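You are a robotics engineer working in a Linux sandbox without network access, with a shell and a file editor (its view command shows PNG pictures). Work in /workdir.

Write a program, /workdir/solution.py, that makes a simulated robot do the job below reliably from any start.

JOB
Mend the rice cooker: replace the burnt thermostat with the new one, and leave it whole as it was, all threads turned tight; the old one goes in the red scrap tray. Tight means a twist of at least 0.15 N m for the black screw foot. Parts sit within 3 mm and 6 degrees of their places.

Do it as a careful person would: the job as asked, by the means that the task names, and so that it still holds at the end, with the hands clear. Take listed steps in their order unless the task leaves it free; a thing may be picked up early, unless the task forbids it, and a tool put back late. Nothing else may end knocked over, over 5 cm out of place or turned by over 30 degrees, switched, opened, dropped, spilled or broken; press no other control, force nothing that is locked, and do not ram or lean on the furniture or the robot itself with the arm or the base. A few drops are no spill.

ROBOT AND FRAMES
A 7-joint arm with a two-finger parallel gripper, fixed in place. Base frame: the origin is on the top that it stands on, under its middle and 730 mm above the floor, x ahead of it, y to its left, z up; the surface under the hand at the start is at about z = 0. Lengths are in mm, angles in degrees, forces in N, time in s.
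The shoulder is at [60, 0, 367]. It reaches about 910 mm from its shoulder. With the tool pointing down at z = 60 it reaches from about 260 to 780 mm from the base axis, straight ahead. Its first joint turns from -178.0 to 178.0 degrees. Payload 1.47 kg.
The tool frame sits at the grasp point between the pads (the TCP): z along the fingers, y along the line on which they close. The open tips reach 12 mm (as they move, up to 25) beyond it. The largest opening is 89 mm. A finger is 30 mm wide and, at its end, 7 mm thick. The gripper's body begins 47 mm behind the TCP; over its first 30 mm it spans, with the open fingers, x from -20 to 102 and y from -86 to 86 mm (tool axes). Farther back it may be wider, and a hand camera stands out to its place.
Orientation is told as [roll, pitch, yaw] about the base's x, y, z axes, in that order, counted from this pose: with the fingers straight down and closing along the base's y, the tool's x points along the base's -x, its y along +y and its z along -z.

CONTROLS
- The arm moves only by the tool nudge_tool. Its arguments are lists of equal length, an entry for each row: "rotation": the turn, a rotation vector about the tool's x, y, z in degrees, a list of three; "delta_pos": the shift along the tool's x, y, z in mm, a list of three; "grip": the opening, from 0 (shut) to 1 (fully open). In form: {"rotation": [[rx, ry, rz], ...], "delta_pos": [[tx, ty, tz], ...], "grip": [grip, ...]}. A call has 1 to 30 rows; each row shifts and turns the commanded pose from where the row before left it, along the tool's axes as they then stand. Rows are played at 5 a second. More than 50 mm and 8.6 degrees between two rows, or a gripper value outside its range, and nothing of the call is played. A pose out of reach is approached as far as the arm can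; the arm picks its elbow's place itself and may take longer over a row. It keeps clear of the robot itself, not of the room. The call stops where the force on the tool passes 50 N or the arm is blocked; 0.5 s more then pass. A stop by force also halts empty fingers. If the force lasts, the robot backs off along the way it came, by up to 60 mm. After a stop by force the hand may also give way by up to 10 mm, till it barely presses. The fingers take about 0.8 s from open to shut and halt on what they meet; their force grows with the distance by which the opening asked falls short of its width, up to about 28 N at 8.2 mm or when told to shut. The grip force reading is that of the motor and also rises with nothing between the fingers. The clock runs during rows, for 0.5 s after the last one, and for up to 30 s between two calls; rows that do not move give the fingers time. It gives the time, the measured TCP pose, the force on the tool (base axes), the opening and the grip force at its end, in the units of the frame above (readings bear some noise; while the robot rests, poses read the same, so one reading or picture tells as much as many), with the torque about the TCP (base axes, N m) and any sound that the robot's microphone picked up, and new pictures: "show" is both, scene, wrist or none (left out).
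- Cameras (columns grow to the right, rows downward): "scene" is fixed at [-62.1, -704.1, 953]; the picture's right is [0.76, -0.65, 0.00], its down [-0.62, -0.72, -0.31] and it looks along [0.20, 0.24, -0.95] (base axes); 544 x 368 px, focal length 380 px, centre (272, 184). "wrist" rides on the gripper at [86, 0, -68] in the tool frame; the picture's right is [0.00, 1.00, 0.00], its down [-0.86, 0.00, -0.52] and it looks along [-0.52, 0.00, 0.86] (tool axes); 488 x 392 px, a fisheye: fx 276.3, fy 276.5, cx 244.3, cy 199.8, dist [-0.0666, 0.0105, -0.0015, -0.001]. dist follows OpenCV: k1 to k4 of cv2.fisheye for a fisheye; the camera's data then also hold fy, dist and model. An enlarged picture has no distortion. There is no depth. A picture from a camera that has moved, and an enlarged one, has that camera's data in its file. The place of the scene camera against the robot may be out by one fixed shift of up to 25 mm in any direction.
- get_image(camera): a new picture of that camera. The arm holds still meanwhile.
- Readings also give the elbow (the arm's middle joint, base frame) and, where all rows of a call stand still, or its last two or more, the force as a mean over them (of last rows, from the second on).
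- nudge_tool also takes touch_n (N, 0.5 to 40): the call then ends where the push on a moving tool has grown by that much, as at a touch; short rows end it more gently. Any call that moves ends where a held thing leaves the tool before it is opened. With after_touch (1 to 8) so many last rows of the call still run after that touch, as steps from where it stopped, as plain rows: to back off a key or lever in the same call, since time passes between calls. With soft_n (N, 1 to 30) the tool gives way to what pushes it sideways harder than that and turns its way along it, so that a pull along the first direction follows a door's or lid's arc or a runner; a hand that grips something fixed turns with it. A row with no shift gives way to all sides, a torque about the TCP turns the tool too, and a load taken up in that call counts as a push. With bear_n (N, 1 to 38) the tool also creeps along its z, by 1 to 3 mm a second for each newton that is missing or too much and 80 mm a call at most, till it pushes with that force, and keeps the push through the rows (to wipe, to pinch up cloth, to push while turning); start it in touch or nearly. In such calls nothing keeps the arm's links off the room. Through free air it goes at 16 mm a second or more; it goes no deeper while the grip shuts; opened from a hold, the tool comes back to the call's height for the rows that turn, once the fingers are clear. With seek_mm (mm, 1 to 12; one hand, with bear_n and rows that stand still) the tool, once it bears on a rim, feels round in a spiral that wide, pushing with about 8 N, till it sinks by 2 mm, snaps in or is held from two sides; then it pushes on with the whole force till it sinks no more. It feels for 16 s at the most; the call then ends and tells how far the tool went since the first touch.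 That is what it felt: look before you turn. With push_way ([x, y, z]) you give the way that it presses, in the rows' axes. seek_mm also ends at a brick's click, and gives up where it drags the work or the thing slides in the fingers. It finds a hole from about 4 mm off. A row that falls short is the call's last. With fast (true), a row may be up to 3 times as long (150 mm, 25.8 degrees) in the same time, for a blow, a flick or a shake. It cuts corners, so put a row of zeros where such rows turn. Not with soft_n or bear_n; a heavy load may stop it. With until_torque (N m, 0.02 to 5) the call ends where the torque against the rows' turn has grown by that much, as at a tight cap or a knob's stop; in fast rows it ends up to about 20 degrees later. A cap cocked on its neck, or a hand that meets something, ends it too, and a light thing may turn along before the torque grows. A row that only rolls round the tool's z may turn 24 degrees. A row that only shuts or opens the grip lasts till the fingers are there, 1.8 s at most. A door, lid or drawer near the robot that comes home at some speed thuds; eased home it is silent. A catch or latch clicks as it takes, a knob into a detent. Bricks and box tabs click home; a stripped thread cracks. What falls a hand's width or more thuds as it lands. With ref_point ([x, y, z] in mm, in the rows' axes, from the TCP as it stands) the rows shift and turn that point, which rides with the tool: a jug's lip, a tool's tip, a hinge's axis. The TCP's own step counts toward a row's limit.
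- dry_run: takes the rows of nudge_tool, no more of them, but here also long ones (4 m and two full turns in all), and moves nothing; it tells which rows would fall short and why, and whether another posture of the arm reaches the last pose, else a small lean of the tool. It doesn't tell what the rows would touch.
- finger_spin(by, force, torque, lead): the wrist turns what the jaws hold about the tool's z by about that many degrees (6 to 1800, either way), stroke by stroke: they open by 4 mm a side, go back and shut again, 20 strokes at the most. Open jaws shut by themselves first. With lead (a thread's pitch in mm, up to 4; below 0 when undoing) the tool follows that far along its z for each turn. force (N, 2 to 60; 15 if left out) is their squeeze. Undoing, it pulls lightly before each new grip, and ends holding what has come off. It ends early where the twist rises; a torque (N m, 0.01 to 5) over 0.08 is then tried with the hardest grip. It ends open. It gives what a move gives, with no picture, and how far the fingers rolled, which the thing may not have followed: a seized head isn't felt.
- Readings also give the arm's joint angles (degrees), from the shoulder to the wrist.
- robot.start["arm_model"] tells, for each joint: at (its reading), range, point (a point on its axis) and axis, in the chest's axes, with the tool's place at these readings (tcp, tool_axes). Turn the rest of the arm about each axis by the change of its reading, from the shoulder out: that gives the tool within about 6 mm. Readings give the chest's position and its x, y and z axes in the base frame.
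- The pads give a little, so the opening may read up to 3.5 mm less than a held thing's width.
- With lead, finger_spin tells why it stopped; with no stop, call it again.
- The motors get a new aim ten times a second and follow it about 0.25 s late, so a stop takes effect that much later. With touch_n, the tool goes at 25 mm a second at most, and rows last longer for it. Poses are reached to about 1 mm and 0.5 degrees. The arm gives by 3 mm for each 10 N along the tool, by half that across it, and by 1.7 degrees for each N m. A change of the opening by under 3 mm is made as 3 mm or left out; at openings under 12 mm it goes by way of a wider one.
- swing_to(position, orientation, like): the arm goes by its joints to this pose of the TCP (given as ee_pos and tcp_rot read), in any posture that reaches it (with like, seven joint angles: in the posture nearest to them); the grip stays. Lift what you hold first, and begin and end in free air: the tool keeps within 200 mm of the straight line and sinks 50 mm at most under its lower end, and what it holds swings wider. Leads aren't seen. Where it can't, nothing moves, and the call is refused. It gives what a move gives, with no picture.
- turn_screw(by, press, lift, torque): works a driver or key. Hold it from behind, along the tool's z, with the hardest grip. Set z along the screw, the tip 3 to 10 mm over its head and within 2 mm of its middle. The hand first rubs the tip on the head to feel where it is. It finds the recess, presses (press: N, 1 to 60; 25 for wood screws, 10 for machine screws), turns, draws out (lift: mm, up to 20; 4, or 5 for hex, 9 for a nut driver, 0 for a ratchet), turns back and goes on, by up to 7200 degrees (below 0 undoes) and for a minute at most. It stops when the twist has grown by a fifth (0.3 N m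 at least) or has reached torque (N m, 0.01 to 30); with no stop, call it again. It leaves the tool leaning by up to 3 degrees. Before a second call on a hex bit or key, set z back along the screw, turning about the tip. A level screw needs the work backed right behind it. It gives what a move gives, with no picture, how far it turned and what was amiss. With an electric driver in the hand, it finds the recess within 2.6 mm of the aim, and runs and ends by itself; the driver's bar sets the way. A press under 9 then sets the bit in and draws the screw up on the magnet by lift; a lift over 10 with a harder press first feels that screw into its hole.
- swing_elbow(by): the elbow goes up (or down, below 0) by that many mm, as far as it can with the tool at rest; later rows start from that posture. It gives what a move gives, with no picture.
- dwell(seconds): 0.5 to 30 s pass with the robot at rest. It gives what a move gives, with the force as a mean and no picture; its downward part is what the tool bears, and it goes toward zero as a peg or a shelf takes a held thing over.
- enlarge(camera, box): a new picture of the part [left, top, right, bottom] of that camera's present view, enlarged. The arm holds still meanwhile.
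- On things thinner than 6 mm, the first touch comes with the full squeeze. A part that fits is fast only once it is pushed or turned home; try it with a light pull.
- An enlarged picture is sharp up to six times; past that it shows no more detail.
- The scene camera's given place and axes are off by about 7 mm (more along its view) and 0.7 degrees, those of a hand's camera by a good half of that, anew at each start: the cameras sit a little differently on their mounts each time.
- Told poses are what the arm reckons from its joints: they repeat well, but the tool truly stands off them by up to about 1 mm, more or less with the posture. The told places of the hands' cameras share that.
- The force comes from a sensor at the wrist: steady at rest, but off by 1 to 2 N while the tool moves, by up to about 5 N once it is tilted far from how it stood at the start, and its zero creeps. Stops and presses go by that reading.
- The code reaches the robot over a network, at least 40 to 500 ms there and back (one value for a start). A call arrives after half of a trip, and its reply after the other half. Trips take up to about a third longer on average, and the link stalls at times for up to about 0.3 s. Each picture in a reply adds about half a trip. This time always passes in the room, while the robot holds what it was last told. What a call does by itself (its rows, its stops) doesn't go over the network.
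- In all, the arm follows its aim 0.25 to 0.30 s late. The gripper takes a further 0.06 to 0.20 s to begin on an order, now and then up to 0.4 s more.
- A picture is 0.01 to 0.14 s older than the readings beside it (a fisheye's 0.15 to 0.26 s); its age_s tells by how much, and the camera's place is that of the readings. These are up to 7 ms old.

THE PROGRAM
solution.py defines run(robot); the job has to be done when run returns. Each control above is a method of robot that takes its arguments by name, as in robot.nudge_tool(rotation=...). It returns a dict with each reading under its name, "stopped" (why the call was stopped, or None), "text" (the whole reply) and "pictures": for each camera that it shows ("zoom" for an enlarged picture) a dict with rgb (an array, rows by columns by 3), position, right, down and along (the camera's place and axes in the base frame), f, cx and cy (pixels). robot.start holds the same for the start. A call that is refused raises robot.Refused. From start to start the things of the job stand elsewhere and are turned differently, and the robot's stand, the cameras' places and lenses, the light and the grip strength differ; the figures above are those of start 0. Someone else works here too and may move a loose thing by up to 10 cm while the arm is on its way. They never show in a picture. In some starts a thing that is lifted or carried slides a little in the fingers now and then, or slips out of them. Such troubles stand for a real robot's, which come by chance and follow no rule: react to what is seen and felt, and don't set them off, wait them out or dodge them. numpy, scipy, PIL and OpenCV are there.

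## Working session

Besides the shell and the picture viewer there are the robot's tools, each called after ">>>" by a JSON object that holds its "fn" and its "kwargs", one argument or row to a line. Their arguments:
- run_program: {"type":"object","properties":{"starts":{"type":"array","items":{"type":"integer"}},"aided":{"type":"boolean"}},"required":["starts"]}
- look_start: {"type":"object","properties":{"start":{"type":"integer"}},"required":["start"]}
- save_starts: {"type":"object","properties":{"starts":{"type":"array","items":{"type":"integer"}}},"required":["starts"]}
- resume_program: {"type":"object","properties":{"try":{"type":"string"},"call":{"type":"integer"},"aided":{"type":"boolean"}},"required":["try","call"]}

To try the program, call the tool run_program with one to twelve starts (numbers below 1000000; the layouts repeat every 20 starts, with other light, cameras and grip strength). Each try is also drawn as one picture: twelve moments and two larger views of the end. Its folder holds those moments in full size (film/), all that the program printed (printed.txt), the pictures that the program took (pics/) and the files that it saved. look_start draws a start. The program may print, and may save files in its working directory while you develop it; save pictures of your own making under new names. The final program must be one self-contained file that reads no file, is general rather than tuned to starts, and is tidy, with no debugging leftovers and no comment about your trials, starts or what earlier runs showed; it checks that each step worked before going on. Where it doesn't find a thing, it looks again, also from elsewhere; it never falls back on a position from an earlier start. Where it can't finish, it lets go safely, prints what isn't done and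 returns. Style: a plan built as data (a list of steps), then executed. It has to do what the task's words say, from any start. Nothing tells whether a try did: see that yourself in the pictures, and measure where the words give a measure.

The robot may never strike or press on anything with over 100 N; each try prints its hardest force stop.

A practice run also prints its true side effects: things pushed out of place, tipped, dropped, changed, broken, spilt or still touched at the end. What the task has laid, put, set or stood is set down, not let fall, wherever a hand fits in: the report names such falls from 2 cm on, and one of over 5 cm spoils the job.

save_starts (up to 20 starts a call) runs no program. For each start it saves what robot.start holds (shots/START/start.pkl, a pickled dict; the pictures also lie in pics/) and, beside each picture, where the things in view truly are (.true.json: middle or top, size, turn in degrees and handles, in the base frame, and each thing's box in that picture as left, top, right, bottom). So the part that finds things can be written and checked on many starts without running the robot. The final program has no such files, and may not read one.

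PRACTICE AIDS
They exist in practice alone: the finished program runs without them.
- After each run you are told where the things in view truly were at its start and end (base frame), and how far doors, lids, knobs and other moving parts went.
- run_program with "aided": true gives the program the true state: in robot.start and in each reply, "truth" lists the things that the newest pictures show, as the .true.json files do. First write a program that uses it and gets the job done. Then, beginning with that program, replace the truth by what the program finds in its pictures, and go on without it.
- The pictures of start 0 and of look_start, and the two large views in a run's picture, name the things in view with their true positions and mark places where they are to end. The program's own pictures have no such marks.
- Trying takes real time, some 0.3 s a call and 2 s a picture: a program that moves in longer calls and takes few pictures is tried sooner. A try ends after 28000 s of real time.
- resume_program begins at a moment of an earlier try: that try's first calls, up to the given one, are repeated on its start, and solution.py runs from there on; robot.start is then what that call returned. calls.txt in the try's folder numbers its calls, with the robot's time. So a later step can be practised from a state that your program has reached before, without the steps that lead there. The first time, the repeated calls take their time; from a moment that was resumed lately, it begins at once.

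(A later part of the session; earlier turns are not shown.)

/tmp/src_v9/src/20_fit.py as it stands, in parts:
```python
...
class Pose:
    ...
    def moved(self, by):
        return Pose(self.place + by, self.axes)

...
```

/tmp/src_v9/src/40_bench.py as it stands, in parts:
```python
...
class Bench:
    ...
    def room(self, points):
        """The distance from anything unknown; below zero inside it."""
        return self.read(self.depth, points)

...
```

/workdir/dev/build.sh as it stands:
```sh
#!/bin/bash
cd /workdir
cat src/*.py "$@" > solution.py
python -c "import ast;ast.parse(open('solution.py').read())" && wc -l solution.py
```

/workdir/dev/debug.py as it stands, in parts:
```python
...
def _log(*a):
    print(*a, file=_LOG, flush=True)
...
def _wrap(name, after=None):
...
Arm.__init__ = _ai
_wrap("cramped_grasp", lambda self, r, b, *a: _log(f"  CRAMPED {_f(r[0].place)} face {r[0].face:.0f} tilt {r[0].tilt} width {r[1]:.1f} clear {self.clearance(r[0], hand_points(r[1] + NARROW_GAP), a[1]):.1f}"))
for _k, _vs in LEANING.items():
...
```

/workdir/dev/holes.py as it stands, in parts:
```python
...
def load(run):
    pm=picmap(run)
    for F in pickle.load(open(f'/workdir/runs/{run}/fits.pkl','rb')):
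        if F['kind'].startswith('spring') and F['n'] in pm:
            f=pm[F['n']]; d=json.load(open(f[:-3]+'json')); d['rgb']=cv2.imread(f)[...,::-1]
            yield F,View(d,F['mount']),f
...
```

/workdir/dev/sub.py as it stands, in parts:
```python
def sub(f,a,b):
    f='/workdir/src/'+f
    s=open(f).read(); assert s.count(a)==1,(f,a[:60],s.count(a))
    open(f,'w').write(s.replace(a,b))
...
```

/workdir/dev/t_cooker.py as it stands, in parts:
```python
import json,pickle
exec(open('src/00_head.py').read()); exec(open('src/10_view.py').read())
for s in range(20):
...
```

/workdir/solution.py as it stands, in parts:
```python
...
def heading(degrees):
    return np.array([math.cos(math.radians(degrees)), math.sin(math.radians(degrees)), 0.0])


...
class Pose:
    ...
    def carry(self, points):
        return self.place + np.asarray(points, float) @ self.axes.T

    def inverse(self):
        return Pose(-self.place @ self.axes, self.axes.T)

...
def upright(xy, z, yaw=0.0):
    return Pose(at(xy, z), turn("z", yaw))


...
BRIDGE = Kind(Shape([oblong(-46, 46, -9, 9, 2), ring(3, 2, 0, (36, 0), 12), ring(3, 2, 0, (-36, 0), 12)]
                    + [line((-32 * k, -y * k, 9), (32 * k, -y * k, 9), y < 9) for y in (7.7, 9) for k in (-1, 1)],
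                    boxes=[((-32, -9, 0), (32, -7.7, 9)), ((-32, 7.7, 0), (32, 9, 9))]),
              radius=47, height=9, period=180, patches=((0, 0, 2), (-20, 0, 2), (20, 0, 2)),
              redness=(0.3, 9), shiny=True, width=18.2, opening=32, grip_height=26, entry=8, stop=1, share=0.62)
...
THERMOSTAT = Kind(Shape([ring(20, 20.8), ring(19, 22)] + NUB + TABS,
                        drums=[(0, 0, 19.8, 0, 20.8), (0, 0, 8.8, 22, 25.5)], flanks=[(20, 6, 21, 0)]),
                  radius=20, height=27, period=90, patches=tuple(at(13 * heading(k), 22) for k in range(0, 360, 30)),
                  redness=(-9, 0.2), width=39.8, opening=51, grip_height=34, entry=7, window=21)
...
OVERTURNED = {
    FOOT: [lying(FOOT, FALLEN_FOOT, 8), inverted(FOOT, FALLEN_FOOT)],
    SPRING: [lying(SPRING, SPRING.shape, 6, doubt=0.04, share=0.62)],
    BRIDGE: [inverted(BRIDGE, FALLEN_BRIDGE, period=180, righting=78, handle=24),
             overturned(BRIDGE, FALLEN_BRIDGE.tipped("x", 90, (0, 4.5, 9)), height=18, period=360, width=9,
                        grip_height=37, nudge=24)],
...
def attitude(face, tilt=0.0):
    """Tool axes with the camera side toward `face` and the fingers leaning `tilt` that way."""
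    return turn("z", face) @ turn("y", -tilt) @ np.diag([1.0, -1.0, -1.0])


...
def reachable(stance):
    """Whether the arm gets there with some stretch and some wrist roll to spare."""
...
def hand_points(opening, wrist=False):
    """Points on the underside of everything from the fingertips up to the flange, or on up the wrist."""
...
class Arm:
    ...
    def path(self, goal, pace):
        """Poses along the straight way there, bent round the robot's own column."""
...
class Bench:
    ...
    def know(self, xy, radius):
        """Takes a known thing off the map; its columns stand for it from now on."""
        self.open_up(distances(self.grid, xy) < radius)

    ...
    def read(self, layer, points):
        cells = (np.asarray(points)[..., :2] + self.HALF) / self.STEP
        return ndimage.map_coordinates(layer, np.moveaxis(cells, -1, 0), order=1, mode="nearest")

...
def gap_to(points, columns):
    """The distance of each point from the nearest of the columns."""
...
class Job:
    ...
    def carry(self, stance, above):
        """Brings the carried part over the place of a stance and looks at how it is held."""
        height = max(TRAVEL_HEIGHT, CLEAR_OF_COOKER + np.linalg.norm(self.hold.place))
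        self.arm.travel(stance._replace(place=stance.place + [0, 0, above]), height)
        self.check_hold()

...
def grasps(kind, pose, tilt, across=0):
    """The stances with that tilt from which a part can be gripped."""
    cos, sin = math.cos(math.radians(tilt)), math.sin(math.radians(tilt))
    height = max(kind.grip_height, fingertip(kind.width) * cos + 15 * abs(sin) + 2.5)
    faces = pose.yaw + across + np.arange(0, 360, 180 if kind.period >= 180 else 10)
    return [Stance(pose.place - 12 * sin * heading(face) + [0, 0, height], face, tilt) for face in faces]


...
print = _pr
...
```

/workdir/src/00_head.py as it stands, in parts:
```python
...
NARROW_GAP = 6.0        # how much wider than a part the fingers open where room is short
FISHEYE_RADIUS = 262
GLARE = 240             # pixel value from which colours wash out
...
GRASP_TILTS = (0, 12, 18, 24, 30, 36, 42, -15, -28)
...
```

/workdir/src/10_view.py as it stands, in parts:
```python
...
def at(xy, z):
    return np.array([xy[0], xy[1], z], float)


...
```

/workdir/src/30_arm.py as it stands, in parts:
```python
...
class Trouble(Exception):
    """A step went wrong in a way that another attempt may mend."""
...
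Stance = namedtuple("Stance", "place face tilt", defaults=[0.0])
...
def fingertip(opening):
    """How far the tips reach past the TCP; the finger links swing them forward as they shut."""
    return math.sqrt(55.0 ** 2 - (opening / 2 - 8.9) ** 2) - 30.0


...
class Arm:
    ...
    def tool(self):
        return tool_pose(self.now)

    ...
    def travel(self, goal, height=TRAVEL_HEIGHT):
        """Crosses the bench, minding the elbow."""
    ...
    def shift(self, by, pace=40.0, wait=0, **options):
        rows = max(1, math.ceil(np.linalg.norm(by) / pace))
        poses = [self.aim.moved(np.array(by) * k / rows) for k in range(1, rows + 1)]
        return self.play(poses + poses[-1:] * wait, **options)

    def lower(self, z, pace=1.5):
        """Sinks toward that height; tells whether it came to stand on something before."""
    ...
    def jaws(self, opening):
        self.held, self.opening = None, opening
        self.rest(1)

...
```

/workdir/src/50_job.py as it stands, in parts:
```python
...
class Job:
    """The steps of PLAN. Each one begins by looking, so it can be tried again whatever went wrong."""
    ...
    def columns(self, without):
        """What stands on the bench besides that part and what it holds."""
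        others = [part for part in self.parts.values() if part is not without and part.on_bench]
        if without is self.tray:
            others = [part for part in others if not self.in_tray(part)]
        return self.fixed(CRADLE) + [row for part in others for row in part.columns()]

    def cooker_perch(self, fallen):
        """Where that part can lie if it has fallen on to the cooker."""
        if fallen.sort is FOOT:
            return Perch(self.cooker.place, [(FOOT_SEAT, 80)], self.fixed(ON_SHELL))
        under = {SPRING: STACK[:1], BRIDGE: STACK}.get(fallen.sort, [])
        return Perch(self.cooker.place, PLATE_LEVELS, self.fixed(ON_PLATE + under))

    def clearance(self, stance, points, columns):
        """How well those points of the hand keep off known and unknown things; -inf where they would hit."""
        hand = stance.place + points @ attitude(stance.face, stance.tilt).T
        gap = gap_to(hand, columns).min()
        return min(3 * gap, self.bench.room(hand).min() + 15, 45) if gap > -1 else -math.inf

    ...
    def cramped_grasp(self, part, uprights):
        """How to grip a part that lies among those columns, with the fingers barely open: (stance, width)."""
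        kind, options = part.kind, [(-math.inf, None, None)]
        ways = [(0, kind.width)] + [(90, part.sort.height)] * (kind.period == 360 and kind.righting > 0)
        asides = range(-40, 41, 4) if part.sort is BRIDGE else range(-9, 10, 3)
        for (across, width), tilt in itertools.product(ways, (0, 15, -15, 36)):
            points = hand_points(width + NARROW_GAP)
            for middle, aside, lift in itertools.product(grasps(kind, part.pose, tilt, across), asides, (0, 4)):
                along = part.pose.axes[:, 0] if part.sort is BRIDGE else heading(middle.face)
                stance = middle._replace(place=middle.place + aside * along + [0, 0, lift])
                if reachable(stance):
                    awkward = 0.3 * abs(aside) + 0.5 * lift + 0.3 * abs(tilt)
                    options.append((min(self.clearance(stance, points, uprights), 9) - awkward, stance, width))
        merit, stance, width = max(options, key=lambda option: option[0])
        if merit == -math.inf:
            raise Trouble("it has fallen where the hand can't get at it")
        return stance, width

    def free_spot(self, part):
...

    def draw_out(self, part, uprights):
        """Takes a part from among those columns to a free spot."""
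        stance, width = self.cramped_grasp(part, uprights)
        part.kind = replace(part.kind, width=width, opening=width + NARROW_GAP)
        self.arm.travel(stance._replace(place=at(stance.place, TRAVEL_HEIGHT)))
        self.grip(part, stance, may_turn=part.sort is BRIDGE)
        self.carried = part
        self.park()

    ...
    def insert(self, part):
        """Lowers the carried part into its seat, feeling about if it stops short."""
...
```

>>> {"fn": "run_program", "kwargs": {
  "starts": [300,303,304,306,307,308,310],
  "aided": true
}}

```text
start 300: the program ran to its end; ended at 1645 s after 916 calls; force stops 0; side effects: none; picture: runs/052_start300/film.png
truly, at the start (base frame, mm): new thermostat middle [178.0, -780.0, 14.0], turned -49.0 degrees; cream base shell middle [217.0, -380.0, 107.0], turned -90.0 degrees; black screw foot middle [277.0, -380.0, 121.0], turned -90.0 degrees; black screw foot middle [187.0, -432.0, 121.0], turned -90.0 degrees; black screw foot middle [187.0, -328.0, 121.0], turned -90.0 degrees; scrap tray top [276.0, -610.0, 4.0], turned 0.0 degrees
truly, at the end (base frame, mm): cream base shell middle [217.0, -380.0, 107.0], turned -90.0 degrees; black screw foot middle [277.0, -380.0, 122.0], turned -57.0 degrees; black screw foot middle [17.0, -562.0, 10.0], turned 126.0 degrees; black screw foot middle [28.0, -270.0, 10.0], turned -36.0 degrees; burnt thermostat middle [277.0, -610.0, 18.0], turned -89.0 degrees; scrap tray top [276.0, -610.0, 4.0], turned 0.0 degrees; rice cooker leaflet middle [501.0, -554.0, 133.0], turned -95.0 degrees; red scrap tray middle [276.0, -610.0, 13.0], turned 0.0 degrees; black round capacitor middle [309.0, -102.0, 22.0], turned -90.0 degrees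; green round capacitor middle [201.0, -102.0, 25.0], turned 90.0 degrees; large yellow transformer middle [363.0, -102.0, 27.0], turned 90.0 degrees; short white header middle [147.0, -102.0, 18.0], turned -90.0 degrees
take_off bridge: LET GO at 202 from the middle, z 62
put_in spring: LET GO at 142 from the middle, z 180
clip_on bridge: LET GO at 1 from the middle, z 140
put_in shell: LET GO at 1 from the middle, z 199
cpu 180

start 303: the program ran to its end; ended at 896 s after 420 calls; force stops 0; side effects: none; picture: runs/052_start303/film.png
truly, at the start (base frame, mm): new thermostat middle [579.0, -288.0, 14.0], turned 42.0 degrees; cream base shell middle [493.0, -115.0, 107.0], turned -45.0 degrees; black screw foot middle [535.0, -73.0, 121.0], turned -45.0 degrees; black screw foot middle [508.0, -173.0, 121.0], turned -45.0 degrees; black screw foot middle [435.0, -100.0, 121.0], turned -45.0 degrees; scrap tray top [710.0, -263.0, 4.0], turned 173.0 degrees; green round capacitor middle [285.0, 70.0, 25.0], turned 135.0 degrees; short white header middle [247.0, 32.0, 18.0], turned -45.0 degrees
truly, at the end (base frame, mm): 
take_off bridge: LET GO at 212 from the middle, z 180
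scrap burnt thermostat: LET GO at 139 from the middle, z 190
scrap burnt thermostat: it has fallen where the hand can't get at it
scrap burnt thermostat: it has fallen where the hand can't get at it
scrap burnt thermostat: it has fallen where the hand can't get at it
scrap burnt thermostat: it has fallen where the hand can't get at it
scrap burnt thermostat: it has fallen where the hand can't get at it
scrap burnt thermostat: it has fallen where the hand can't get at it
FAILED scrap burnt thermostat
cpu 456

start 304: the program ran to its end; ended at 1547 s after 1005 calls; force stops 0; side effects: none; picture: runs/052_start304/film.png
truly, at the start (base frame, mm): new thermostat middle [134.0, -578.0, 14.0], turned -134.0 degrees; cream base shell middle [267.0, -330.0, 107.0], turned -90.0 degrees; black screw foot middle [327.0, -330.0, 121.0], turned -90.0 degrees; black screw foot middle [237.0, -382.0, 121.0], turned -90.0 degrees; black screw foot middle [237.0, -278.0, 121.0], turned -90.0 degrees; scrap tray top [280.0, -543.0, 4.0], turned -19.0 degrees; red scrap tray middle [280.0, -543.0, 13.0], turned -19.0 degrees; rice cooker leaflet middle [547.0, -513.0, 133.0], turned -98.0 degrees
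truly, at the end (base frame, mm): cream base shell middle [266.0, -330.0, 107.0], turned -90.0 degrees; black screw foot middle [327.0, -330.0, 122.0], turned 2.0 degrees; black screw foot middle [87.0, -641.0, 10.0], turned -89.0 degrees; black screw foot middle [196.0, -620.0, 10.0], turned -63.0 degrees; burnt thermostat middle [280.0, -541.0, 18.0], turned 117.0 degrees; scrap tray top [280.0, -543.0, 4.0], turned -19.0 degrees; rice cooker leaflet middle [547.0, -513.0, 133.0], turned -98.0 degrees; black round capacitor middle [359.0, -52.0, 22.0], turned -90.0 degrees; green round capacitor middle [251.0, -52.0, 25.0], turned 90.0 degrees; red scrap tray middle [280.0, -543.0, 13.0], turned -19.0 degrees; large yellow transformer middle [413.0, -52.0, 27.0], turned 90.0 degrees; short white header middle [197.0, -52.0, 18.0], turned -90.0 degrees; large brown capacitor middle [305.0, 16.0, 32.0], turned 0.0 degrees; yellow block capacitor middle [359.0, 16.0, 22.0], turned 0.0 degrees
scrap burnt thermostat: LET GO at 0 from the middle, z 190
clip_on bridge: LET GO at 4 from the middle, z 144
take_off bridge: LET GO at 217 from the middle, z 180
take_off spring: LET GO at 0 from the middle, z 180
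put_in spring: LET GO at 116 from the middle, z 181
put_in spring: the hand can't get at it
put_in shell: LET GO at 75 from the middle, z 199
screw_on foot 1: LET GO at 184 from the middle, z 180
cpu 281

start 306: the program ran to its end; ended at 1770 s after 926 calls; force stops 0; side effects: none; picture: runs/052_start306/film.png
truly, at the start (base frame, mm): new thermostat middle [130.0, -515.0, 14.0], turned -5.0 degrees; cream base shell middle [267.0, -380.0, 107.0], turned -90.0 degrees; black screw foot middle [327.0, -380.0, 121.0], turned -90.0 degrees; black screw foot middle [237.0, -432.0, 121.0], turned -90.0 degrees; black screw foot middle [237.0, -328.0, 121.0], turned -90.0 degrees; scrap tray top [107.0, -722.0, 4.0], turned -5.0 degrees; green round capacitor middle [251.0, -102.0, 25.0], turned 90.0 degrees; black round capacitor middle [359.0, -102.0, 22.0], turned -90.0 degrees; large yellow transformer middle [413.0, -102.0, 27.0], turned 90.0 degrees; large brown capacitor middle [305.0, -34.0, 32.0], turned 0.0 degrees; short white header middle [197.0, -102.0, 18.0], turned -90.0 degrees; yellow block capacitor middle [359.0, -34.0, 22.0], turned 0.0 degrees; small teal transformer middle [251.0, -34.0, 22.0], turned -90.0 degrees; finned heat sink middle [414.0, -34.0, 28.0], turned -90.0 degrees; black round capacitor middle [197.0, -34.0, 22.0], turned 0.0 degrees
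truly, at the end (base frame, mm): new thermostat middle [266.0, -380.0, 78.0], turned 0.0 degrees; cream base shell middle [267.0, -380.0, 107.0], turned -90.0 degrees; black screw foot middle [327.0, -380.0, 122.0], turned 66.0 degrees; black screw foot middle [117.0, -599.0, 10.0], turned 112.0 degrees; black screw foot middle [46.0, -491.0, 10.0], turned -38.0 degrees; burnt thermostat middle [106.0, -721.0, 18.0], turned -95.0 degrees; scrap tray top [107.0, -722.0, 4.0], turned -5.0 degrees; rice cooker leaflet middle [538.0, -521.0, 133.0], turned -87.0 degrees; black round capacitor middle [359.0, -102.0, 22.0], turned -90.0 degrees; green round capacitor middle [251.0, -102.0, 25.0], turned 90.0 degrees; large yellow transformer middle [413.0, -102.0, 27.0], turned 90.0 degrees; short white header middle [197.0, -102.0, 18.0], turned -90.0 degrees
take_off bridge: LET GO at 199 from the middle, z 180
put_in new thermostat: LET GO at 191 from the middle, z 109
clip_on bridge: the hand can't get at it
clip_on bridge: the hand can't get at it
clip_on bridge: it slipped out of the fingers
clip_on bridge: LET GO at 180 from the middle, z 183
take_off bridge: LET GO at 200 from the middle, z 181
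take_off spring: LET GO at 205 from the middle, z 102
put_in spring: LET GO at 207 from the middle, z 181
clip_on bridge: LET GO at 118 from the middle, z 180
clip_on bridge: the hand can't get at it
clip_on bridge: it slipped out of the fingers
put_in shell: it slipped out of the fingers
cpu 387

start 307: the program ran to its end; ended at 1308 s after 673 calls; force stops 0; side effects: none; picture: runs/052_start307/film.png
truly, at the start (base frame, mm): new thermostat middle [271.0, -550.0, 14.0], turned -48.0 degrees; cream base shell middle [217.0, -380.0, 107.0], turned -90.0 degrees; black screw foot middle [277.0, -380.0, 121.0], turned -90.0 degrees; black screw foot middle [187.0, -432.0, 121.0], turned -90.0 degrees; black screw foot middle [187.0, -328.0, 121.0], turned -90.0 degrees; scrap tray top [104.0, -657.0, 4.0], turned 13.0 degrees; black round capacitor middle [309.0, -102.0, 22.0], turned -90.0 degrees; large yellow transformer middle [363.0, -102.0, 27.0], turned 90.0 degrees; green round capacitor middle [201.0, -102.0, 25.0], turned 90.0 degrees; large brown capacitor middle [255.0, -34.0, 32.0], turned 0.0 degrees; short white header middle [147.0, -102.0, 18.0], turned -90.0 degrees; yellow block capacitor middle [309.0, -34.0, 22.0], turned 0.0 degrees; finned heat sink middle [364.0, -34.0, 28.0], turned -90.0 degrees; small teal transformer middle [201.0, -34.0, 22.0], turned -90.0 degrees; black round capacitor middle [147.0, -34.0, 22.0], turned 0.0 degrees; rice cooker leaflet middle [447.0, -578.0, 133.0], turned -92.0 degrees
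truly, at the end (base frame, mm): cream base shell middle [217.0, -381.0, 107.0], turned -90.0 degrees; black screw foot middle [277.0, -380.0, 122.0], turned 59.0 degrees; black screw foot middle [26.0, -270.0, 10.0], turned 61.0 degrees; black screw foot middle [206.0, -601.0, 10.0], turned -18.0 degrees; burnt thermostat middle [104.0, -657.0, 18.0], turned -77.0 degrees; scrap tray top [104.0, -657.0, 4.0], turned 13.0 degrees; rice cooker leaflet middle [447.0, -578.0, 133.0], turned -92.0 degrees; black round capacitor middle [309.0, -102.0, 22.0], turned -90.0 degrees; green round capacitor middle [201.0, -102.0, 25.0], turned 90.0 degrees; large yellow transformer middle [363.0, -102.0, 27.0], turned 90.0 degrees; short white header middle [147.0, -102.0, 18.0], turned -90.0 degrees
put_in spring: LET GO at 0 from the middle, z 142
clip_on bridge: LET GO at 174 from the middle, z 180
clip_on bridge: LET GO at 211 from the middle, z 180
cpu 98

start 308: the program ran to its end; ended at 1311 s after 818 calls; force stops 0; side effects: none; picture: runs/052_start308/film.png
truly, at the start (base frame, mm): new thermostat middle [282.0, -475.0, 14.0], turned 19.0 degrees; cream base shell middle [217.0, -280.0, 107.0], turned -90.0 degrees; black screw foot middle [277.0, -280.0, 121.0], turned -90.0 degrees; black screw foot middle [187.0, -332.0, 121.0], turned -90.0 degrees; black screw foot middle [187.0, -228.0, 121.0], turned -90.0 degrees; scrap tray top [91.0, -484.0, 4.0], turned -93.0 degrees; red scrap tray middle [91.0, -484.0, 13.0], turned -93.0 degrees
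truly, at the end (base frame, mm): new thermostat middle [217.0, -280.0, 78.0], turned 0.0 degrees; coil spring middle [249.0, -278.0, 84.0], turned 134.0 degrees; cream base shell middle [-2.0, -312.0, 19.0], turned -140.0 degrees; metal bridge middle [218.0, -480.0, 5.0], turned -100.0 degrees; black screw foot middle [-14.0, -460.0, 10.0], turned -47.0 degrees; black screw foot middle [-14.0, -541.0, 10.0], turned -34.0 degrees; black screw foot middle [116.0, -601.0, 10.0], turned 84.0 degrees; burnt thermostat middle [83.0, -486.0, 18.0], turned 177.0 degrees; scrap tray top [82.0, -486.0, 4.0], turned -94.0 degrees; rice cooker leaflet middle [485.0, -344.0, 133.0], turned -105.0 degrees; red scrap tray middle [82.0, -486.0, 13.0], turned -94.0 degrees; green round capacitor middle [201.0, -2.0, 25.0], turned 90.0 degrees; short white header middle [147.0, -2.0, 18.0], turned -90.0 degrees; black round capacitor middle [309.0, -2.0, 22.0], turned -90.0 degrees; large yellow transformer middle [363.0, -2.0, 27.0], turned 90.0 degrees
take_off bridge: LET GO at 154 from the middle, z 180
put_in new thermostat: it slipped out of the fingers
put_in new thermostat: LET GO at 177 from the middle, z 70
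put_in new thermostat: the fingers met something on the way down
put_in new thermostat: the fingers met something on the way down
put_in new thermostat: the fingers met something on the way down
put_in spring: LET GO at 72 from the middle, z 180
clip_on bridge: the fingers met something on the way down
take_off spring: LET GO at 48 from the middle, z 180
take_off spring: it has fallen where the hand can't get at it
take_off spring: it has fallen where the hand can't get at it
take_off spring: it has fallen where the hand can't get at it
take_off spring: the fingers met something on the way down
take_off spring: it has fallen where the hand can't get at it
take_off spring: it has fallen where the hand can't get at it
FAILED take_off spring
cpu 327

start 310: the program ran to its end; ended at 2283 s after 982 calls; force stops 0; side effects: none; picture: runs/052_start310/film.png
truly, at the start (base frame, mm): new thermostat middle [683.0, 102.0, 14.0], turned 88.0 degrees; cream base shell middle [480.0, 217.0, 107.0], turned 0.0 degrees; black screw foot middle [480.0, 277.0, 121.0], turned 0.0 degrees; black screw foot middle [532.0, 187.0, 121.0], turned 0.0 degrees; black screw foot middle [428.0, 187.0, 121.0], turned 0.0 degrees; scrap tray top [677.0, 227.0, 4.0], turned 41.0 degrees
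truly, at the end (base frame, mm): new thermostat middle [480.0, 217.0, 78.0], turned 91.0 degrees; coil spring middle [480.0, 217.0, 92.0], turned 1.0 degrees; cream base shell middle [460.0, -13.0, 19.0], turned -40.0 degrees; metal bridge middle [461.0, 113.0, 7.0], turned 0.0 degrees; black screw foot middle [331.0, 87.0, 10.0], turned 130.0 degrees; black screw foot middle [581.0, -63.0, 10.0], turned 33.0 degrees; black screw foot middle [689.0, -33.0, 10.0], turned 109.0 degrees; burnt thermostat middle [674.0, 228.0, 24.0], turned 41.0 degrees; scrap tray top [677.0, 227.0, 4.0], turned 41.0 degrees; red scrap tray middle [677.0, 227.0, 13.0], turned 41.0 degrees; short white header middle [202.0, 147.0, 18.0], turned 0.0 degrees; green round capacitor middle [202.0, 201.0, 25.0], turned 180.0 degrees; rice cooker leaflet middle [630.0, 428.0, 133.0], turned -3.0 degrees; black round capacitor middle [202.0, 309.0, 22.0], turned 0.0 degrees; black round capacitor middle [134.0, 147.0, 22.0], turned 90.0 degrees
scrap burnt thermostat: LET GO at 70 from the middle, z 190
clip_on bridge: LET GO at 1 from the middle, z 180
clip_on bridge: it is nowhere to be seen
clip_on bridge: it is nowhere to be seen
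clip_on bridge: it has fallen where the hand can't get at it
clip_on bridge: it has fallen where the hand can't get at it
clip_on bridge: the hand can't get at it
clip_on bridge: it has fallen where the hand can't get at it
FAILED clip_on bridge
cpu 970
```

```bash
cd /workdir; grep -v '^   #' runs/052_start303/log.txt | cut -c1-220 | awk '/LET GO at 139/{f=1} f' | grep -v alts | head -50; echo; grep -v '^   #' runs/052_start310/log.txt | cut -c1-220 | awk '/clip_on bridge: LET GO at 1 /{f=1} f' | grep -v alts | grep -E ' ok |!!|sight_fallen|CRAMPED|retrieve' | head -50
```

```text
!! scrap burnt thermostat: LET GO at 139 from the middle, z 190
 > recover []
 > scrap ['burnt thermostat']
  SEE sight tray #329 share 0.97 red 0.80 ok [710.10 -263.09 0.00] yaw 172.8 lean 0.0 
  SEE sight burnt #330 share 0.18 red 1.04 NO [747.55 -246.49 4.00] yaw 139.0 lean 0.0 
  COOKER [492.93 -115.49 89.00] yaw 45.2 lean 0.0 shares [0.13, 0.88]
  SEE in_cooker burnt #333 share 0.30 red 0.08 NO [493.30 -115.61 63.89] yaw 156.3 lean 0.5 
 > retrieve ['burnt thermostat']
  SEE sight_fallen new-lying #339 share 0.75 red 0.61 ok [539.72 -149.23 72.16] yaw -36.2 lean 0.5 
!! scrap burnt thermostat: it has fallen where the hand can't get at it
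 > recover []
 > scrap ['burnt thermostat']
  SEE sight tray #346 share 0.77 red 0.80 ok [708.61 -263.08 0.00] yaw 172.8 lean 0.0 
  SEE sight burnt #347 share 0.22 red 0.89 NO [690.61 -237.12 4.00] yaw 173.1 lean 0.0 
  COOKER [493.07 -115.38 89.00] yaw 45.2 lean 0.0 shares [0.11, 0.91]
  SEE in_cooker burnt #350 share 0.28 red 0.07 NO [493.18 -115.51 64.14] yaw 135.1 lean 0.4 
 > retrieve ['burnt thermostat']
  SEE sight_fallen new-lying #356 share 0.72 red 0.83 ok [539.82 -148.76 72.91] yaw -36.0 lean 0.4 
!! scrap burnt thermostat: it has fallen where the hand can't get at it
 > recover []
 > scrap ['burnt thermostat']
  SEE sight tray #361 share 0.78 red 0.88 ok [708.69 -263.23 0.00] yaw 172.8 lean 0.0 
  SEE sight burnt #362 share 0.23 red 0.92 NO [747.91 -243.69 4.00] yaw -149.7 lean 0.0 
  COOKER [492.62 -115.51 89.00] yaw 45.3 lean 0.0 shares [0.08, 0.88]
  SEE in_cooker burnt #365 share 0.27 red 0.09 NO [492.70 -115.59 64.88] yaw 143.6 lean 0.6 
 > retrieve ['burnt thermostat']
  SEE sight_fallen new-lying #371 share 0.69 red 0.73 ok [539.57 -148.98 72.00] yaw -36.3 lean 0.0 
!! scrap burnt thermostat: it has fallen where the hand can't get at it
 > recover []
 > scrap ['burnt thermostat']
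  SEE sight tray #376 share 0.88 red 0.97 ok [709.03 -263.09 0.00] yaw 172.8 lean 0.0 
  SEE sight burnt #377 share 0.24 red 0.94 NO [748.00 -245.21 4.00] yaw -165.3 lean 0.0 
  COOKER [493.10 -115.84 89.00] yaw 45.3 lean 0.0 shares [0.1, 0.86]
  SEE in_cooker burnt #380 share 0.26 red 0.08 NO [493.22 -115.75 64.81] yaw 144.5 lean 0.3 
 > retrieve ['burnt thermostat']
  SEE sight_fallen new-lying #386 share 0.70 red 0.73 ok [539.99 -148.89 72.14] yaw -36.3 lean 0.5 
!! scrap burnt thermostat: it has fallen where the hand can't get at it
 > recover []
 > scrap ['burnt thermostat']
  SEE sight tray #391 share 0.77 red 0.90 ok [709.13 -263.24 0.00] yaw 172.8 lean 0.0 
  SEE sight burnt #392 share 0.21 red 0.95 NO [748.42 -245.26 4.00] yaw 173.5 lean 0.0 
  COOKER [492.72 -115.29 89.00] yaw 45.3 lean 0.0 shares [0.11, 0.91]
  SEE in_cooker burnt #395 share 0.34 red 0.07 NO [492.94 -115.43 63.65] yaw -144.8 lean 0.3 
 > retrieve ['burnt thermostat']
  SEE sight_fallen new-lying #401 share 0.65 red 0.63 ok [539.72 -149.27 72.00] yaw -35.9 lean 0.0 
!! scrap burnt thermostat: it has fallen where the hand can't get at it
 > recover []
 > scrap ['burnt thermostat']
  SEE sight tray #406 share 0.77 red 0.88 ok [708.92 -262.77 0.00] yaw 172.8 lean 0.0 
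  SEE sight burnt #407 share 0.19 red 0.81 NO [680.00 -238.53 4.00] yaw -172.1 lean 0.0 

!! clip_on bridge: LET GO at 1 from the middle, z 180
 > retrieve ['bridge']
  SEE sight_fallen bridge #444 share 0.30 red 0.10 NO [500.21 146.54 81.00] yaw 6.2 lean 0.0 
 > retrieve ['bridge']
  SEE sight_fallen bridge-side #531 share 0.59 red 0.04 NO [568.18 168.88 -0.54] yaw -90.0 lean 6.5 TRUE [461.0, 113.0, 7.0] z0 0.0 yaw 0.0 tilt 20
  SEE sight_fallen bridge-side #536 share 0.56 red 0.65 NO [566.63 175.71 -3.22] yaw -89.6 lean 6.5 TRUE [461.0, 113.0, 7.0] z0 0.0 yaw 0.0 tilt 20
 > retrieve ['bridge']
  SEE sight_fallen bridge-lean0 #541 share 0.59 red 0.01 NO [460.49 90.43 31.00] yaw 0.0 lean 0.0 TRUE [461.0, 113.0, 7.0] z0 0.0 yaw 0.0 tilt 20
  SEE sight_fallen bridge-lean0 #546 share 0.31 red 0.49 NO [464.42 99.37 33.73] yaw -167.9 lean 4.1 TRUE [461.0, 113.0, 7.0] z0 0.0 yaw 0.0 tilt 20
!! clip_on bridge: it is nowhere to be seen
 > retrieve ['bridge']
  SEE sight_fallen bridge #558 share 0.32 red 0.13 NO [500.73 146.34 78.21] yaw 18.4 lean 0.5 TRUE [461.0, 113.0, 7.0] z0 0.0 yaw 0.0 tilt 20
 > retrieve ['bridge']
  SEE sight_fallen bridge-side #646 share 0.58 red 0.07 NO [567.42 182.90 22.36] yaw -89.8 lean 3.0 TRUE [461.0, 113.0, 7.0] z0 0.0 yaw 0.0 tilt 20
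  SEE sight_fallen bridge-side #651 share 0.52 red 0.50 NO [574.79 184.90 26.16] yaw 89.4 lean 3.4 TRUE [461.0, 113.0, 7.0] z0 0.0 yaw 0.0 tilt 20
 > retrieve ['bridge']
  SEE sight_fallen bridge-lean1 #658 share 0.58 red -0.01 NO [463.02 93.28 31.00] yaw 0.2 lean 0.0 TRUE [461.0, 113.0, 7.0] z0 0.0 yaw 0.0 tilt 20
!! clip_on bridge: it is nowhere to be seen
 > retrieve ['bridge']
  SEE sight_fallen bridge #675 share 0.33 red 0.07 NO [430.46 155.98 72.00] yaw 148.4 lean 0.0 TRUE [461.0, 113.0, 7.0] z0 0.0 yaw 0.0 tilt 20
  SEE sight_fallen bridge #680 share 0.22 red 0.02 NO [430.49 153.08 99.00] yaw 136.5 lean 0.0 TRUE [461.0, 113.0, 7.0] z0 0.0 yaw 0.0 tilt 20
 > retrieve ['bridge']
  SEE sight_fallen bridge-side #768 share 0.55 red 0.47 NO [496.48 313.41 -5.92] yaw 0.6 lean 7.2 TRUE [461.0, 113.0, 7.0] z0 0.0 yaw 0.0 tilt 20
  SEE sight_fallen bridge-side #773 share 0.68 red 0.40 ok [500.01 316.13 19.65] yaw 0.4 lean 4.8 TRUE [461.0, 113.0, 7.0] z0 0.0 yaw 0.0 tilt 20
!! clip_on bridge: it has fallen where the hand can't get at it
 > retrieve ['bridge']
  SEE sight_fallen bridge-lean0 #785 share 0.41 red -0.07 NO [493.09 138.75 72.31] yaw 172.5 lean 1.3 TRUE [461.0, 113.0, 7.0] z0 0.0 yaw 0.0 tilt 20
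  SEE sight_fallen bridge #790 share 0.26 red 0.06 NO [499.97 144.95 90.00] yaw 20.4 lean 0.0 TRUE [461.0, 113.0, 7.0] z0 0.0 yaw 0.0 tilt 20
 > retrieve ['bridge']
  SEE sight_fallen bridge-lean0 #879 share 0.64 red 0.10 NO [556.53 347.51 6.51] yaw 177.6 lean 6.5 
  SEE sight_fallen bridge-lean2 #884 share 0.54 red 0.25 NO [564.41 345.19 12.18] yaw 177.7 lean 2.0 
 > retrieve ['bridge']
  SEE sight_fallen bridge-lean0 #889 share 0.68 red 0.63 ok [460.51 110.28 5.16] yaw 0.4 lean 1.9 TRUE [461.0, 113.0, 7.0] z0 0.0 yaw 0.0 tilt 20
!! clip_on bridge: it has fallen where the hand can't get at it
 > retrieve ['bridge']
  SEE sight_fallen bridge #901 share 0.34 red 0.05 NO [405.68 191.80 72.00] yaw 104.3 lean 0.0 
  SEE sight bridge #946 share 0.66 red 0.47 ok [460.04 113.76 0.00] yaw 0.1 lean 0.0 TRUE [461.0, 113.0, 7.0] z0 0.0 yaw 0.0 tilt 20
  SEE sight bridge #948 share 0.72 red -0.02 ok [461.13 113.32 0.00] yaw -0.0 lean 0.0 TRUE [461.0, 113.0, 7.0] z0 0.0 yaw 0.0 tilt 20
  SEE in_cooker spring #951 share 0.88 red 0.90 ok [480.44 217.13 86.42] yaw -179.7 lean 1.5 TRUE [480.0, 217.0, 92.0] z0 86.0 yaw 1.0 tilt 0
!! clip_on bridge: the hand can't get at it
  SEE sight shell #958 share 0.92 red 0.05 ok [451.03 -2.26 0.00] yaw 40.3 lean 0.0 TRUE [451.0, -2.0, 19.0] z0 0.0 yaw -50.0 tilt 0
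 > retrieve ['bridge']
  SEE sight_fallen bridge-side #978 share 0.62 red 0.18 ok [471.77 109.83 1.20] yaw -179.9 lean 7.3 TRUE [461.0, 113.0, 7.0] z0 0.0 yaw 0.0 tilt 20
!! clip_on bridge: it has fallen where the hand can't get at it
!! FAILED clip_on bridge
!! cpu 970
```

View /workdir/runs/052_start303/film.png

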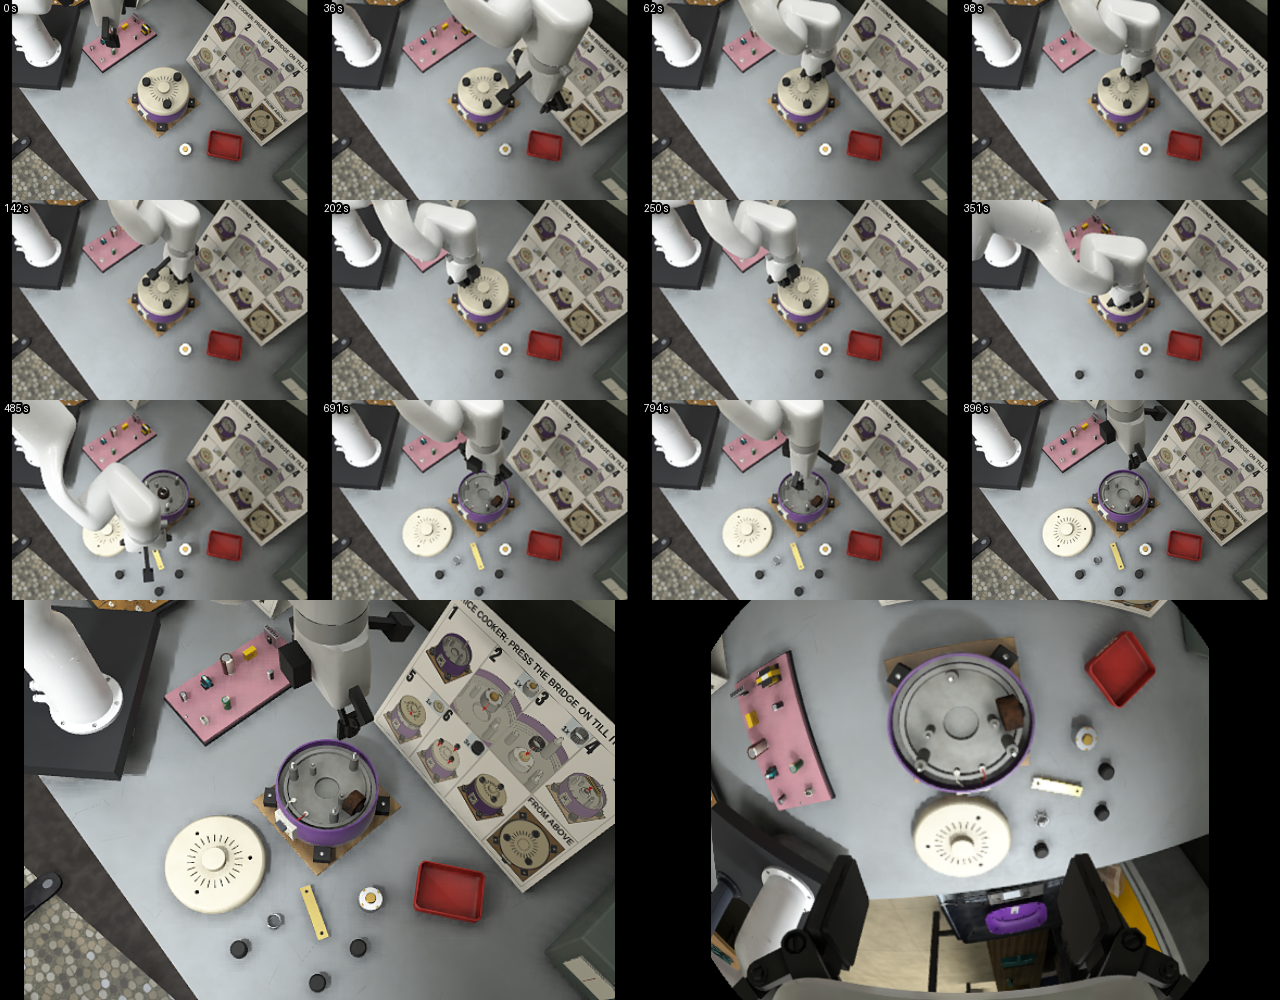

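```bash
cd /workdir; cat > /tmp/e.py <<'EOF'
exec(open('/workdir/dev/sub.py').read())
sub('50_job.py','''        asides = range(-40, 41, 4) if part.sort is BRIDGE else range(-9, 10, 3)
''','''        asides = range(-40, 41, 4) if part.sort is BRIDGE else range(-9, 10, 3)
        lifts = (0, 4, 8) if kind.height > 35 else (0, 4)
''')
sub('50_job.py','tilt, across), asides, (0, 4)):','tilt, across), asides, lifts):')
EOF
python /tmp/e.py; dev/build.sh; cat > /tmp/t.py <<'EOF'
import sys; sys.path.insert(0,'/workdir')
from solution import *
class R: start={'ee_pos':[0,0,0],'tcp_rot':[0,0,0]}
j=Job(R()); j.cooker=upright((493,-115.4),89,45.2); j.bench.know(j.cooker.place,400)
p=j.parts['burnt thermostat']; p.kind=OVERTURNED[THERMOSTAT][0]; p.pose=upright((539.7,-149.2),72.1,-36.2)
st,w=j.cramped_grasp(p,j.cooker_perch(p).uprights); print(st,w,j.clearance(st,hand_points(w+6),j.cooker_perch(p).uprights))
j.cooker=upright((480,217),89,90); j.bench.know(j.cooker.place,400)
p=j.parts['bridge']; p.pose=upright((461,113),0,0)
try:
    st,w=j.cramped_grasp(p,j.columns(p)); print(st,w,j.clearance(st,hand_points(w+6),j.columns(p)))
except Trouble as t: print(t)
EOF
python /tmp/t.py
```

```text
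1874 solution.pyTraceback (most recent call last):
  File "/tmp/t.py", line 6, in <module>
    st,w=j.cramped_grasp(p,j.cooker_perch(p).uprights); print(st,w,j.clearance(st,hand_points(w+6),j.cooker_perch(p).uprights))
         ~~~~~~~~~~~~~~~^^^^^^^^^^^^^^^^^^^^^^^^^^^^^^
  File "/workdir/solution.py", line 1337, in cramped_grasp
    raise Trouble("it has fallen where the hand can't get at it")
solution.Trouble: it has fallen where the hand can't get at it
```

```bash
cd /workdir; cat > /tmp/t.py <<'EOF'
import sys; sys.path.insert(0,'/workdir')
from solution import *
class R: start={'ee_pos':[0,0,0],'tcp_rot':[0,0,0]}
j=Job(R()); j.cooker=upright((493,-115.4),89,45.2); j.bench.know(j.cooker.place,400)
p=j.parts['burnt thermostat']; p.kind=OVERTURNED[THERMOSTAT][0]; p.pose=upright((539.7,-149.2),72.1,-36.2)
up=j.cooker_perch(p).uprights
def table(p,up,ways,tilts,asides,lifts):
  res=[]
  for (across,width),tilt in itertools.product(ways,tilts):
    pts=hand_points(width+6)
    for m,a,l in itertools.product(grasps(p.kind,p.pose,tilt,across),asides,lifts):
        st=m._replace(place=m.place+a*heading(m.face)+[0,0,l])
        hand=st.place+pts@attitude(st.face,st.tilt).T
        g=gap_to(hand,up); i=g.argmin()
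        res.append((round(g[i],1),across,tilt,a,l,round(st.face),reachable(st),pts[i].round(),j.cooker.inverse().carry(hand[i]).round()+[0,0,89]))
  for r in sorted(res,key=lambda r:-r[0])[:14]: print(r)
table(p,up,[(0,39.8),(90,27)],(0,15,-15,36),range(-9,10,3),(0,4,8,12))
print()
j.cooker=upright((480,217),89,90)
p=j.parts['bridge']; p.pose=upright((461,113),0,0)
table(p,j.columns(p),[(0,18.2)],(0,15,-15,36,50),range(-40,41,4),(0,4))
EOF
python /tmp/t.py
```

```text
(np.float64(-0.8), 0, 36, -9, 12, 144, np.False_, array([ 16., -32.,  24.]), array([-24., -50., 108.]))
(np.float64(-0.9), 90, 36, -9, 12, 234, True, array([11., 22., 25.]), array([ -2., -36., 104.]))
(np.float64(-1.1), 90, 36, 9, 12, 54, True, array([-16., -21.,  12.]), array([  2., -37.,  98.]))
(np.float64(-1.3), 0, 15, -9, 12, 144, np.False_, array([ 16., -32.,  24.]), array([-24., -52.,  99.]))
(np.float64(-1.3), 0, 15, 3, 12, 144, np.False_, array([  6., -38.,  11.]), array([-30., -55., 109.]))
(np.float64(-1.3), 0, -15, -3, 12, -36, True, array([-6., 38., 11.]), array([-30., -55., 109.]))
(np.float64(-1.3), 0, -15, 9, 12, -36, True, array([-16.,  32.,  24.]), array([-24., -52.,  99.]))
(np.float64(-1.3), 0, 36, -9, 4, 144, np.False_, array([ 16., -32.,  24.]), array([-24., -50., 100.]))
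(np.float64(-1.3), 0, 36, -9, 8, 144, np.False_, array([ 16., -32.,  24.]), array([-24., -50., 104.]))
(np.float64(-1.3), 0, 36, -6, 4, 144, np.False_, array([ 11., -32.,  24.]), array([-24., -52.,  97.]))
(np.float64(-1.3), 0, 36, -6, 8, 144, np.False_, array([ 11., -32.,  24.]), array([-24., -52., 101.]))
(np.float64(-1.3), 0, 36, -6, 12, 144, np.False_, array([ 11., -32.,  24.]), array([-24., -52., 105.]))
(np.float64(-1.3), 90, 36, 6, 12, 54, True, array([-16., -21.,  12.]), array([ -1., -37.,  98.]))
(np.float64(-1.6), 0, 36, 9, 0, -36, True, array([-16.,  38.,  11.]), array([-29., -58.,  87.]))

(np.float64(-9.3), 0, 50, -28, 0, 0, True, array([ 19., -45., -11.]), array([-59.,  52.,  52.]))
(np.float64(-9.3), 0, 50, -28, 4, 0, True, array([ 19., -45., -11.]), array([-59.,  52.,  56.]))
(np.float64(-11.6), 0, 50, -32, 0, 0, True, array([-16., -27.,  13.]), array([-77.,  61.,   9.]))
(np.float64(-11.6), 0, 50, -32, 4, 0, True, array([-16., -27.,  13.]), array([-77.,  61.,  13.]))
(np.float64(-11.9), 0, 50, -24, 0, 0, True, array([ 19., -45., -11.]), array([-59.,  48.,  52.]))
(np.float64(-11.9), 0, 50, -24, 4, 0, True, array([ 19., -45., -11.]), array([-59.,  48.,  56.]))
(np.float64(-14.0), 0, 36, -32, 0, 0, True, array([-16., -27.,  13.]), array([-77.,  64.,  11.]))
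(np.float64(-14.0), 0, 36, -32, 4, 0, True, array([-16., -27.,  13.]), array([-77.,  64.,  15.]))
(np.float64(-14.6), 0, 36, -40, 4, 0, True, array([-16., -27.,  13.]), array([-77.,  72.,  15.]))
(np.float64(-14.6), 0, 36, -36, 4, 0, True, array([-16., -27.,  13.]), array([-77.,  68.,  15.]))
(np.float64(-14.8), 0, 50, -36, 0, 0, True, array([-16., -27.,  13.]), array([-77.,  65.,   9.]))
(np.float64(-14.8), 0, 50, -36, 4, 0, True, array([-16., -27.,  13.]), array([-77.,  65.,  13.]))
(np.float64(-14.9), 0, 50, -20, 0, 0, True, array([ 16., -21.,  26.]), array([-83.,  18.,  26.]))
(np.float64(-14.9), 0, 50, -20, 4, 0, True, array([ 16., -21.,  26.]), array([-83.,  18.,  30.]))
```

```bash
cd /workdir; cp -r src /tmp/src_v10; cat > /tmp/e.py <<'EOF'
exec(open('/workdir/dev/sub.py').read())
sub('50_job.py','''        """How to grip a part that lies among those columns, with the fingers barely open: (stance, width)."""''',
'''        """How to grip a part among those columns, with the fingers barely open: (stance or None, width)."""''')
sub('50_job.py','''        merit, stance, width = max(options, key=lambda option: option[0])
        if merit == -math.inf:
            raise Trouble("it has fallen where the hand can't get at it")
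        return stance, width
''','''        return max(options, key=lambda option: option[0])[1:]
''')
sub('50_job.py','''    def draw_out(self, part, uprights):
        """Takes a part from among those columns to a free spot."""
        stance, width = self.cramped_grasp(part, uprights)
''','''    def drag(self, part, uprights):
        """Sets the shut fingertips on a part that those columns hem in, and drags it toward more room."""
        arm, top, points = self.arm, part.pose.carry([0, 0, part.kind.height]), hand_points(0)
        body = np.array([at(column, part.pose.place[2] + 3) for column in part.columns()])
        way = max((DRAG * heading(k) for k in range(0, 360, 15)),
                  key=lambda way: sum(gap_to(body + k * way, uprights).min() for k in (0.25, 0.5, 1)))
        stances = [Stance(top - fingertip(0) * attitude(face, tilt)[:, 2], face, tilt)
                   for face in range(0, 360, 15) for tilt in GRASP_TILTS]

        def merit(stance):
            return min(self.clearance(stance._replace(place=stance.place + k * way), points, uprights)
                       for k in (0, 0.5, 1)) - 0.5 * abs(stance.tilt) if reachable(stance) else -math.inf

        stance = max(stances, key=merit)
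        if merit(stance) > -math.inf:
            arm.jaws(0)
            arm.travel(stance._replace(place=stance.place + [0, 0, 25]))
            if arm.lower(stance.place[2] - 8):
                arm.shift(way, pace=2, touch_n=10)
                part.pose = part.pose.moved(at(arm.tool.place - stance.place, 0))

    def draw_out(self, part, uprights):
        """Takes a part from among those columns to a free spot."""
        stance, width = self.cramped_grasp(part, uprights)
        if stance is None:
            self.drag(part, uprights)
            raise Trouble("it lay where the fingers can't get round it")
''')
sub('00_head.py','''FISHEYE_RADIUS =''','''DRAG = 35.0             # how far a part is dragged that the fingers can't get round
FISHEYE_RADIUS =''')
EOF
python /tmp/e.py
python - <<'EOF'
p='/workdir/dev/debug.py'; s=open(p).read()
s=s.replace('''_wrap("cramped_grasp", lambda self, r, b, *a: _log(''','''_wrap("drag")
_wrap("cramped_grasp", lambda self, r, b, *a: r[0] and _log(''')
open(p,'w').write(s)
EOF
cat dev/resume.py; for r in 303 308 310; do python - <<EOF
import pickle
for i,s in enumerate(pickle.load(open('runs/052_start$r/states.pkl','rb'))): print(i,s['n'],s['step'],end='; ')
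print()
EOF
grep -n -A6 'LET GO' runs/052_start$r/log.txt | tail -7 | cut -c1-120; done
```

```text
"""resume.py RUN STATE_INDEX BODY_FILE: builds solution.py with a restored job; BODY defines body(job, robot)."""
import sys,pickle,base64,zlib,subprocess
run,k,body=sys.argv[1],int(sys.argv[2]),sys.argv[3]
S=pickle.load(open(f'/workdir/runs/{run}/states.pkl','rb'))
print([(i,s['n'],s['step'][1]) for i,s in enumerate(S)])
blob=base64.b64encode(zlib.compress(pickle.dumps(S[k]))).decode()
open('/tmp/extra.py','w').write(f'''
import base64,zlib
_ST=_pk.loads(zlib.decompress(base64.b64decode("{blob}")))
{open(body).read()}
def run(robot):
    try:
        job=_restore(robot,_ST)
        body(job,job.robot)
    except Exception:
        print(_tb.format_exc()[-900:])
    _pk.dump(_FITS, open("fits.pkl", "wb"))
''')
subprocess.run(['/workdir/dev/build.sh','dev/debug.py','/tmp/extra.py'])
0 27 ('take_off', 'foot 1'); 1 102 ('take_off', 'foot 2'); 2 169 ('take_off', 'foot 3'); 3 240 ('take_off', 'shell'); 4 259 ('take_off', 'bridge'); 5 292 ('take_off', 'spring'); 6 311 ('scrap', 'burnt thermostat'); 
398:!! scrap burnt thermostat: LET GO at 139 from the middle, z 190
399- > recover []
400-   #325 nudge n1 t590 p[611.2 -188.9 189.5] r[-0.1 0.0 134.8] F[-0.1 0.2 0.6] Tz0.01 w46.5 g0.0 j3 31 j7 40   
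401-   #326 nudge n1 t591 p[611.2 -188.9 189.5] r[-0.1 0.0 134.8] F[-0.1 0.2 0.6] Tz0.0 w55.7 g0.0 j3 31 j7 40   
402-   #327 nudge n1 t592 p[611.2 -188.9 190.9] r[-0.1 0.0 134.8] F[-0.2 0.0 0.7] Tz0.0 w55.7 g0.1 j3 31 j7 40   
403- > scrap ['burnt thermostat']
404-   #328 nudge n4 t593 p[672.2 -225.1 190.4] r[-0.1 0.0 134.8] F[0.3 -0.2 0.5] Tz0.01 w55.7 g0.0 j3 27 j7 37   
0 26 ('take_off', 'foot 1'); 1 92 ('take_off', 'foot 2'); 2 164 ('take_off', 'foot 3'); 3 231 ('take_off', 'shell'); 4 250 ('take_off', 'bridge'); 5 284 ('take_off', 'spring'); 6 302 ('scrap', 'burnt thermostat'); 7 328 ('put_in', 'new thermostat'); 8 527 ('put_in', 'spring'); 9 618 ('clip_on', 'bridge'); 10 702 ('take_off', 'bridge'); 11 720 ('take_off', 'spring'); 
1047:!! take_off spring: LET GO at 48 from the middle, z 180
1048- > recover []
1049-   #733 nudge n1 t1163 p[246.9 -241.5 179.6] r[0.3 0.2 119.8] F[-1.0 0.4 0.3] Tz0.01 w32.6 g0.1 j3 28 j7 -2   
1050-   #734 nudge n1 t1164 p[246.9 -241.5 179.5] r[0.3 0.2 119.8] F[-0.9 0.4 0.4] Tz0.01 w41.1 g0.1 j3 28 j7 -2   
1051-   #735 nudge n1 t1165 p[247.1 -241.7 180.4] r[0.3 0.3 119.8] F[-1.2 0.4 -0.1] Tz0.01 w41.1 g0.0 j3 28 j7 -2   
1052- > take_off ['spring']
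1053-   #736 nudge n1 t1166 p[246.7 -241.1 190.2] r[-0.2 0.3 119.8] F[-1.2 0.3 -0.4] Tz-0.01 w41.1 g0.0 j3 27 j7 -3   
0 28 ('take_off', 'foot 1'); 1 97 ('take_off', 'foot 2'); 2 168 ('take_off', 'foot 3'); 3 239 ('take_off', 'shell'); 4 258 ('take_off', 'bridge'); 5 276 ('take_off', 'spring'); 6 295 ('scrap', 'burnt thermostat'); 7 365 ('put_in', 'new thermostat'); 8 393 ('put_in', 'spring'); 9 419 ('clip_on', 'bridge'); 
551:!! clip_on bridge: LET GO at 1 from the middle, z 180
552- > recover []
553-   #432 nudge n1 t844 p[479.3 217.2 179.6] r[0.3 0.2 -179.5] F[0.4 0.0 -0.5] Tz-0.01 w24.9 g0.0 j3 2 j7 28   
554-   #433 nudge n1 t845 p[479.3 217.2 179.5] r[0.3 0.2 -179.5] F[0.4 -0.0 -0.5] Tz-0.01 w33.9 g0.1 j3 2 j7 28   
555-   #434 nudge n1 t847 p[479.4 217.2 180.4] r[0.3 0.2 -179.5] F[0.6 0.0 -0.3] Tz-0.01 w33.9 g0.0 j3 2 j7 28   
556- > clip_on ['bridge']
557- > take_off ['bridge']
```

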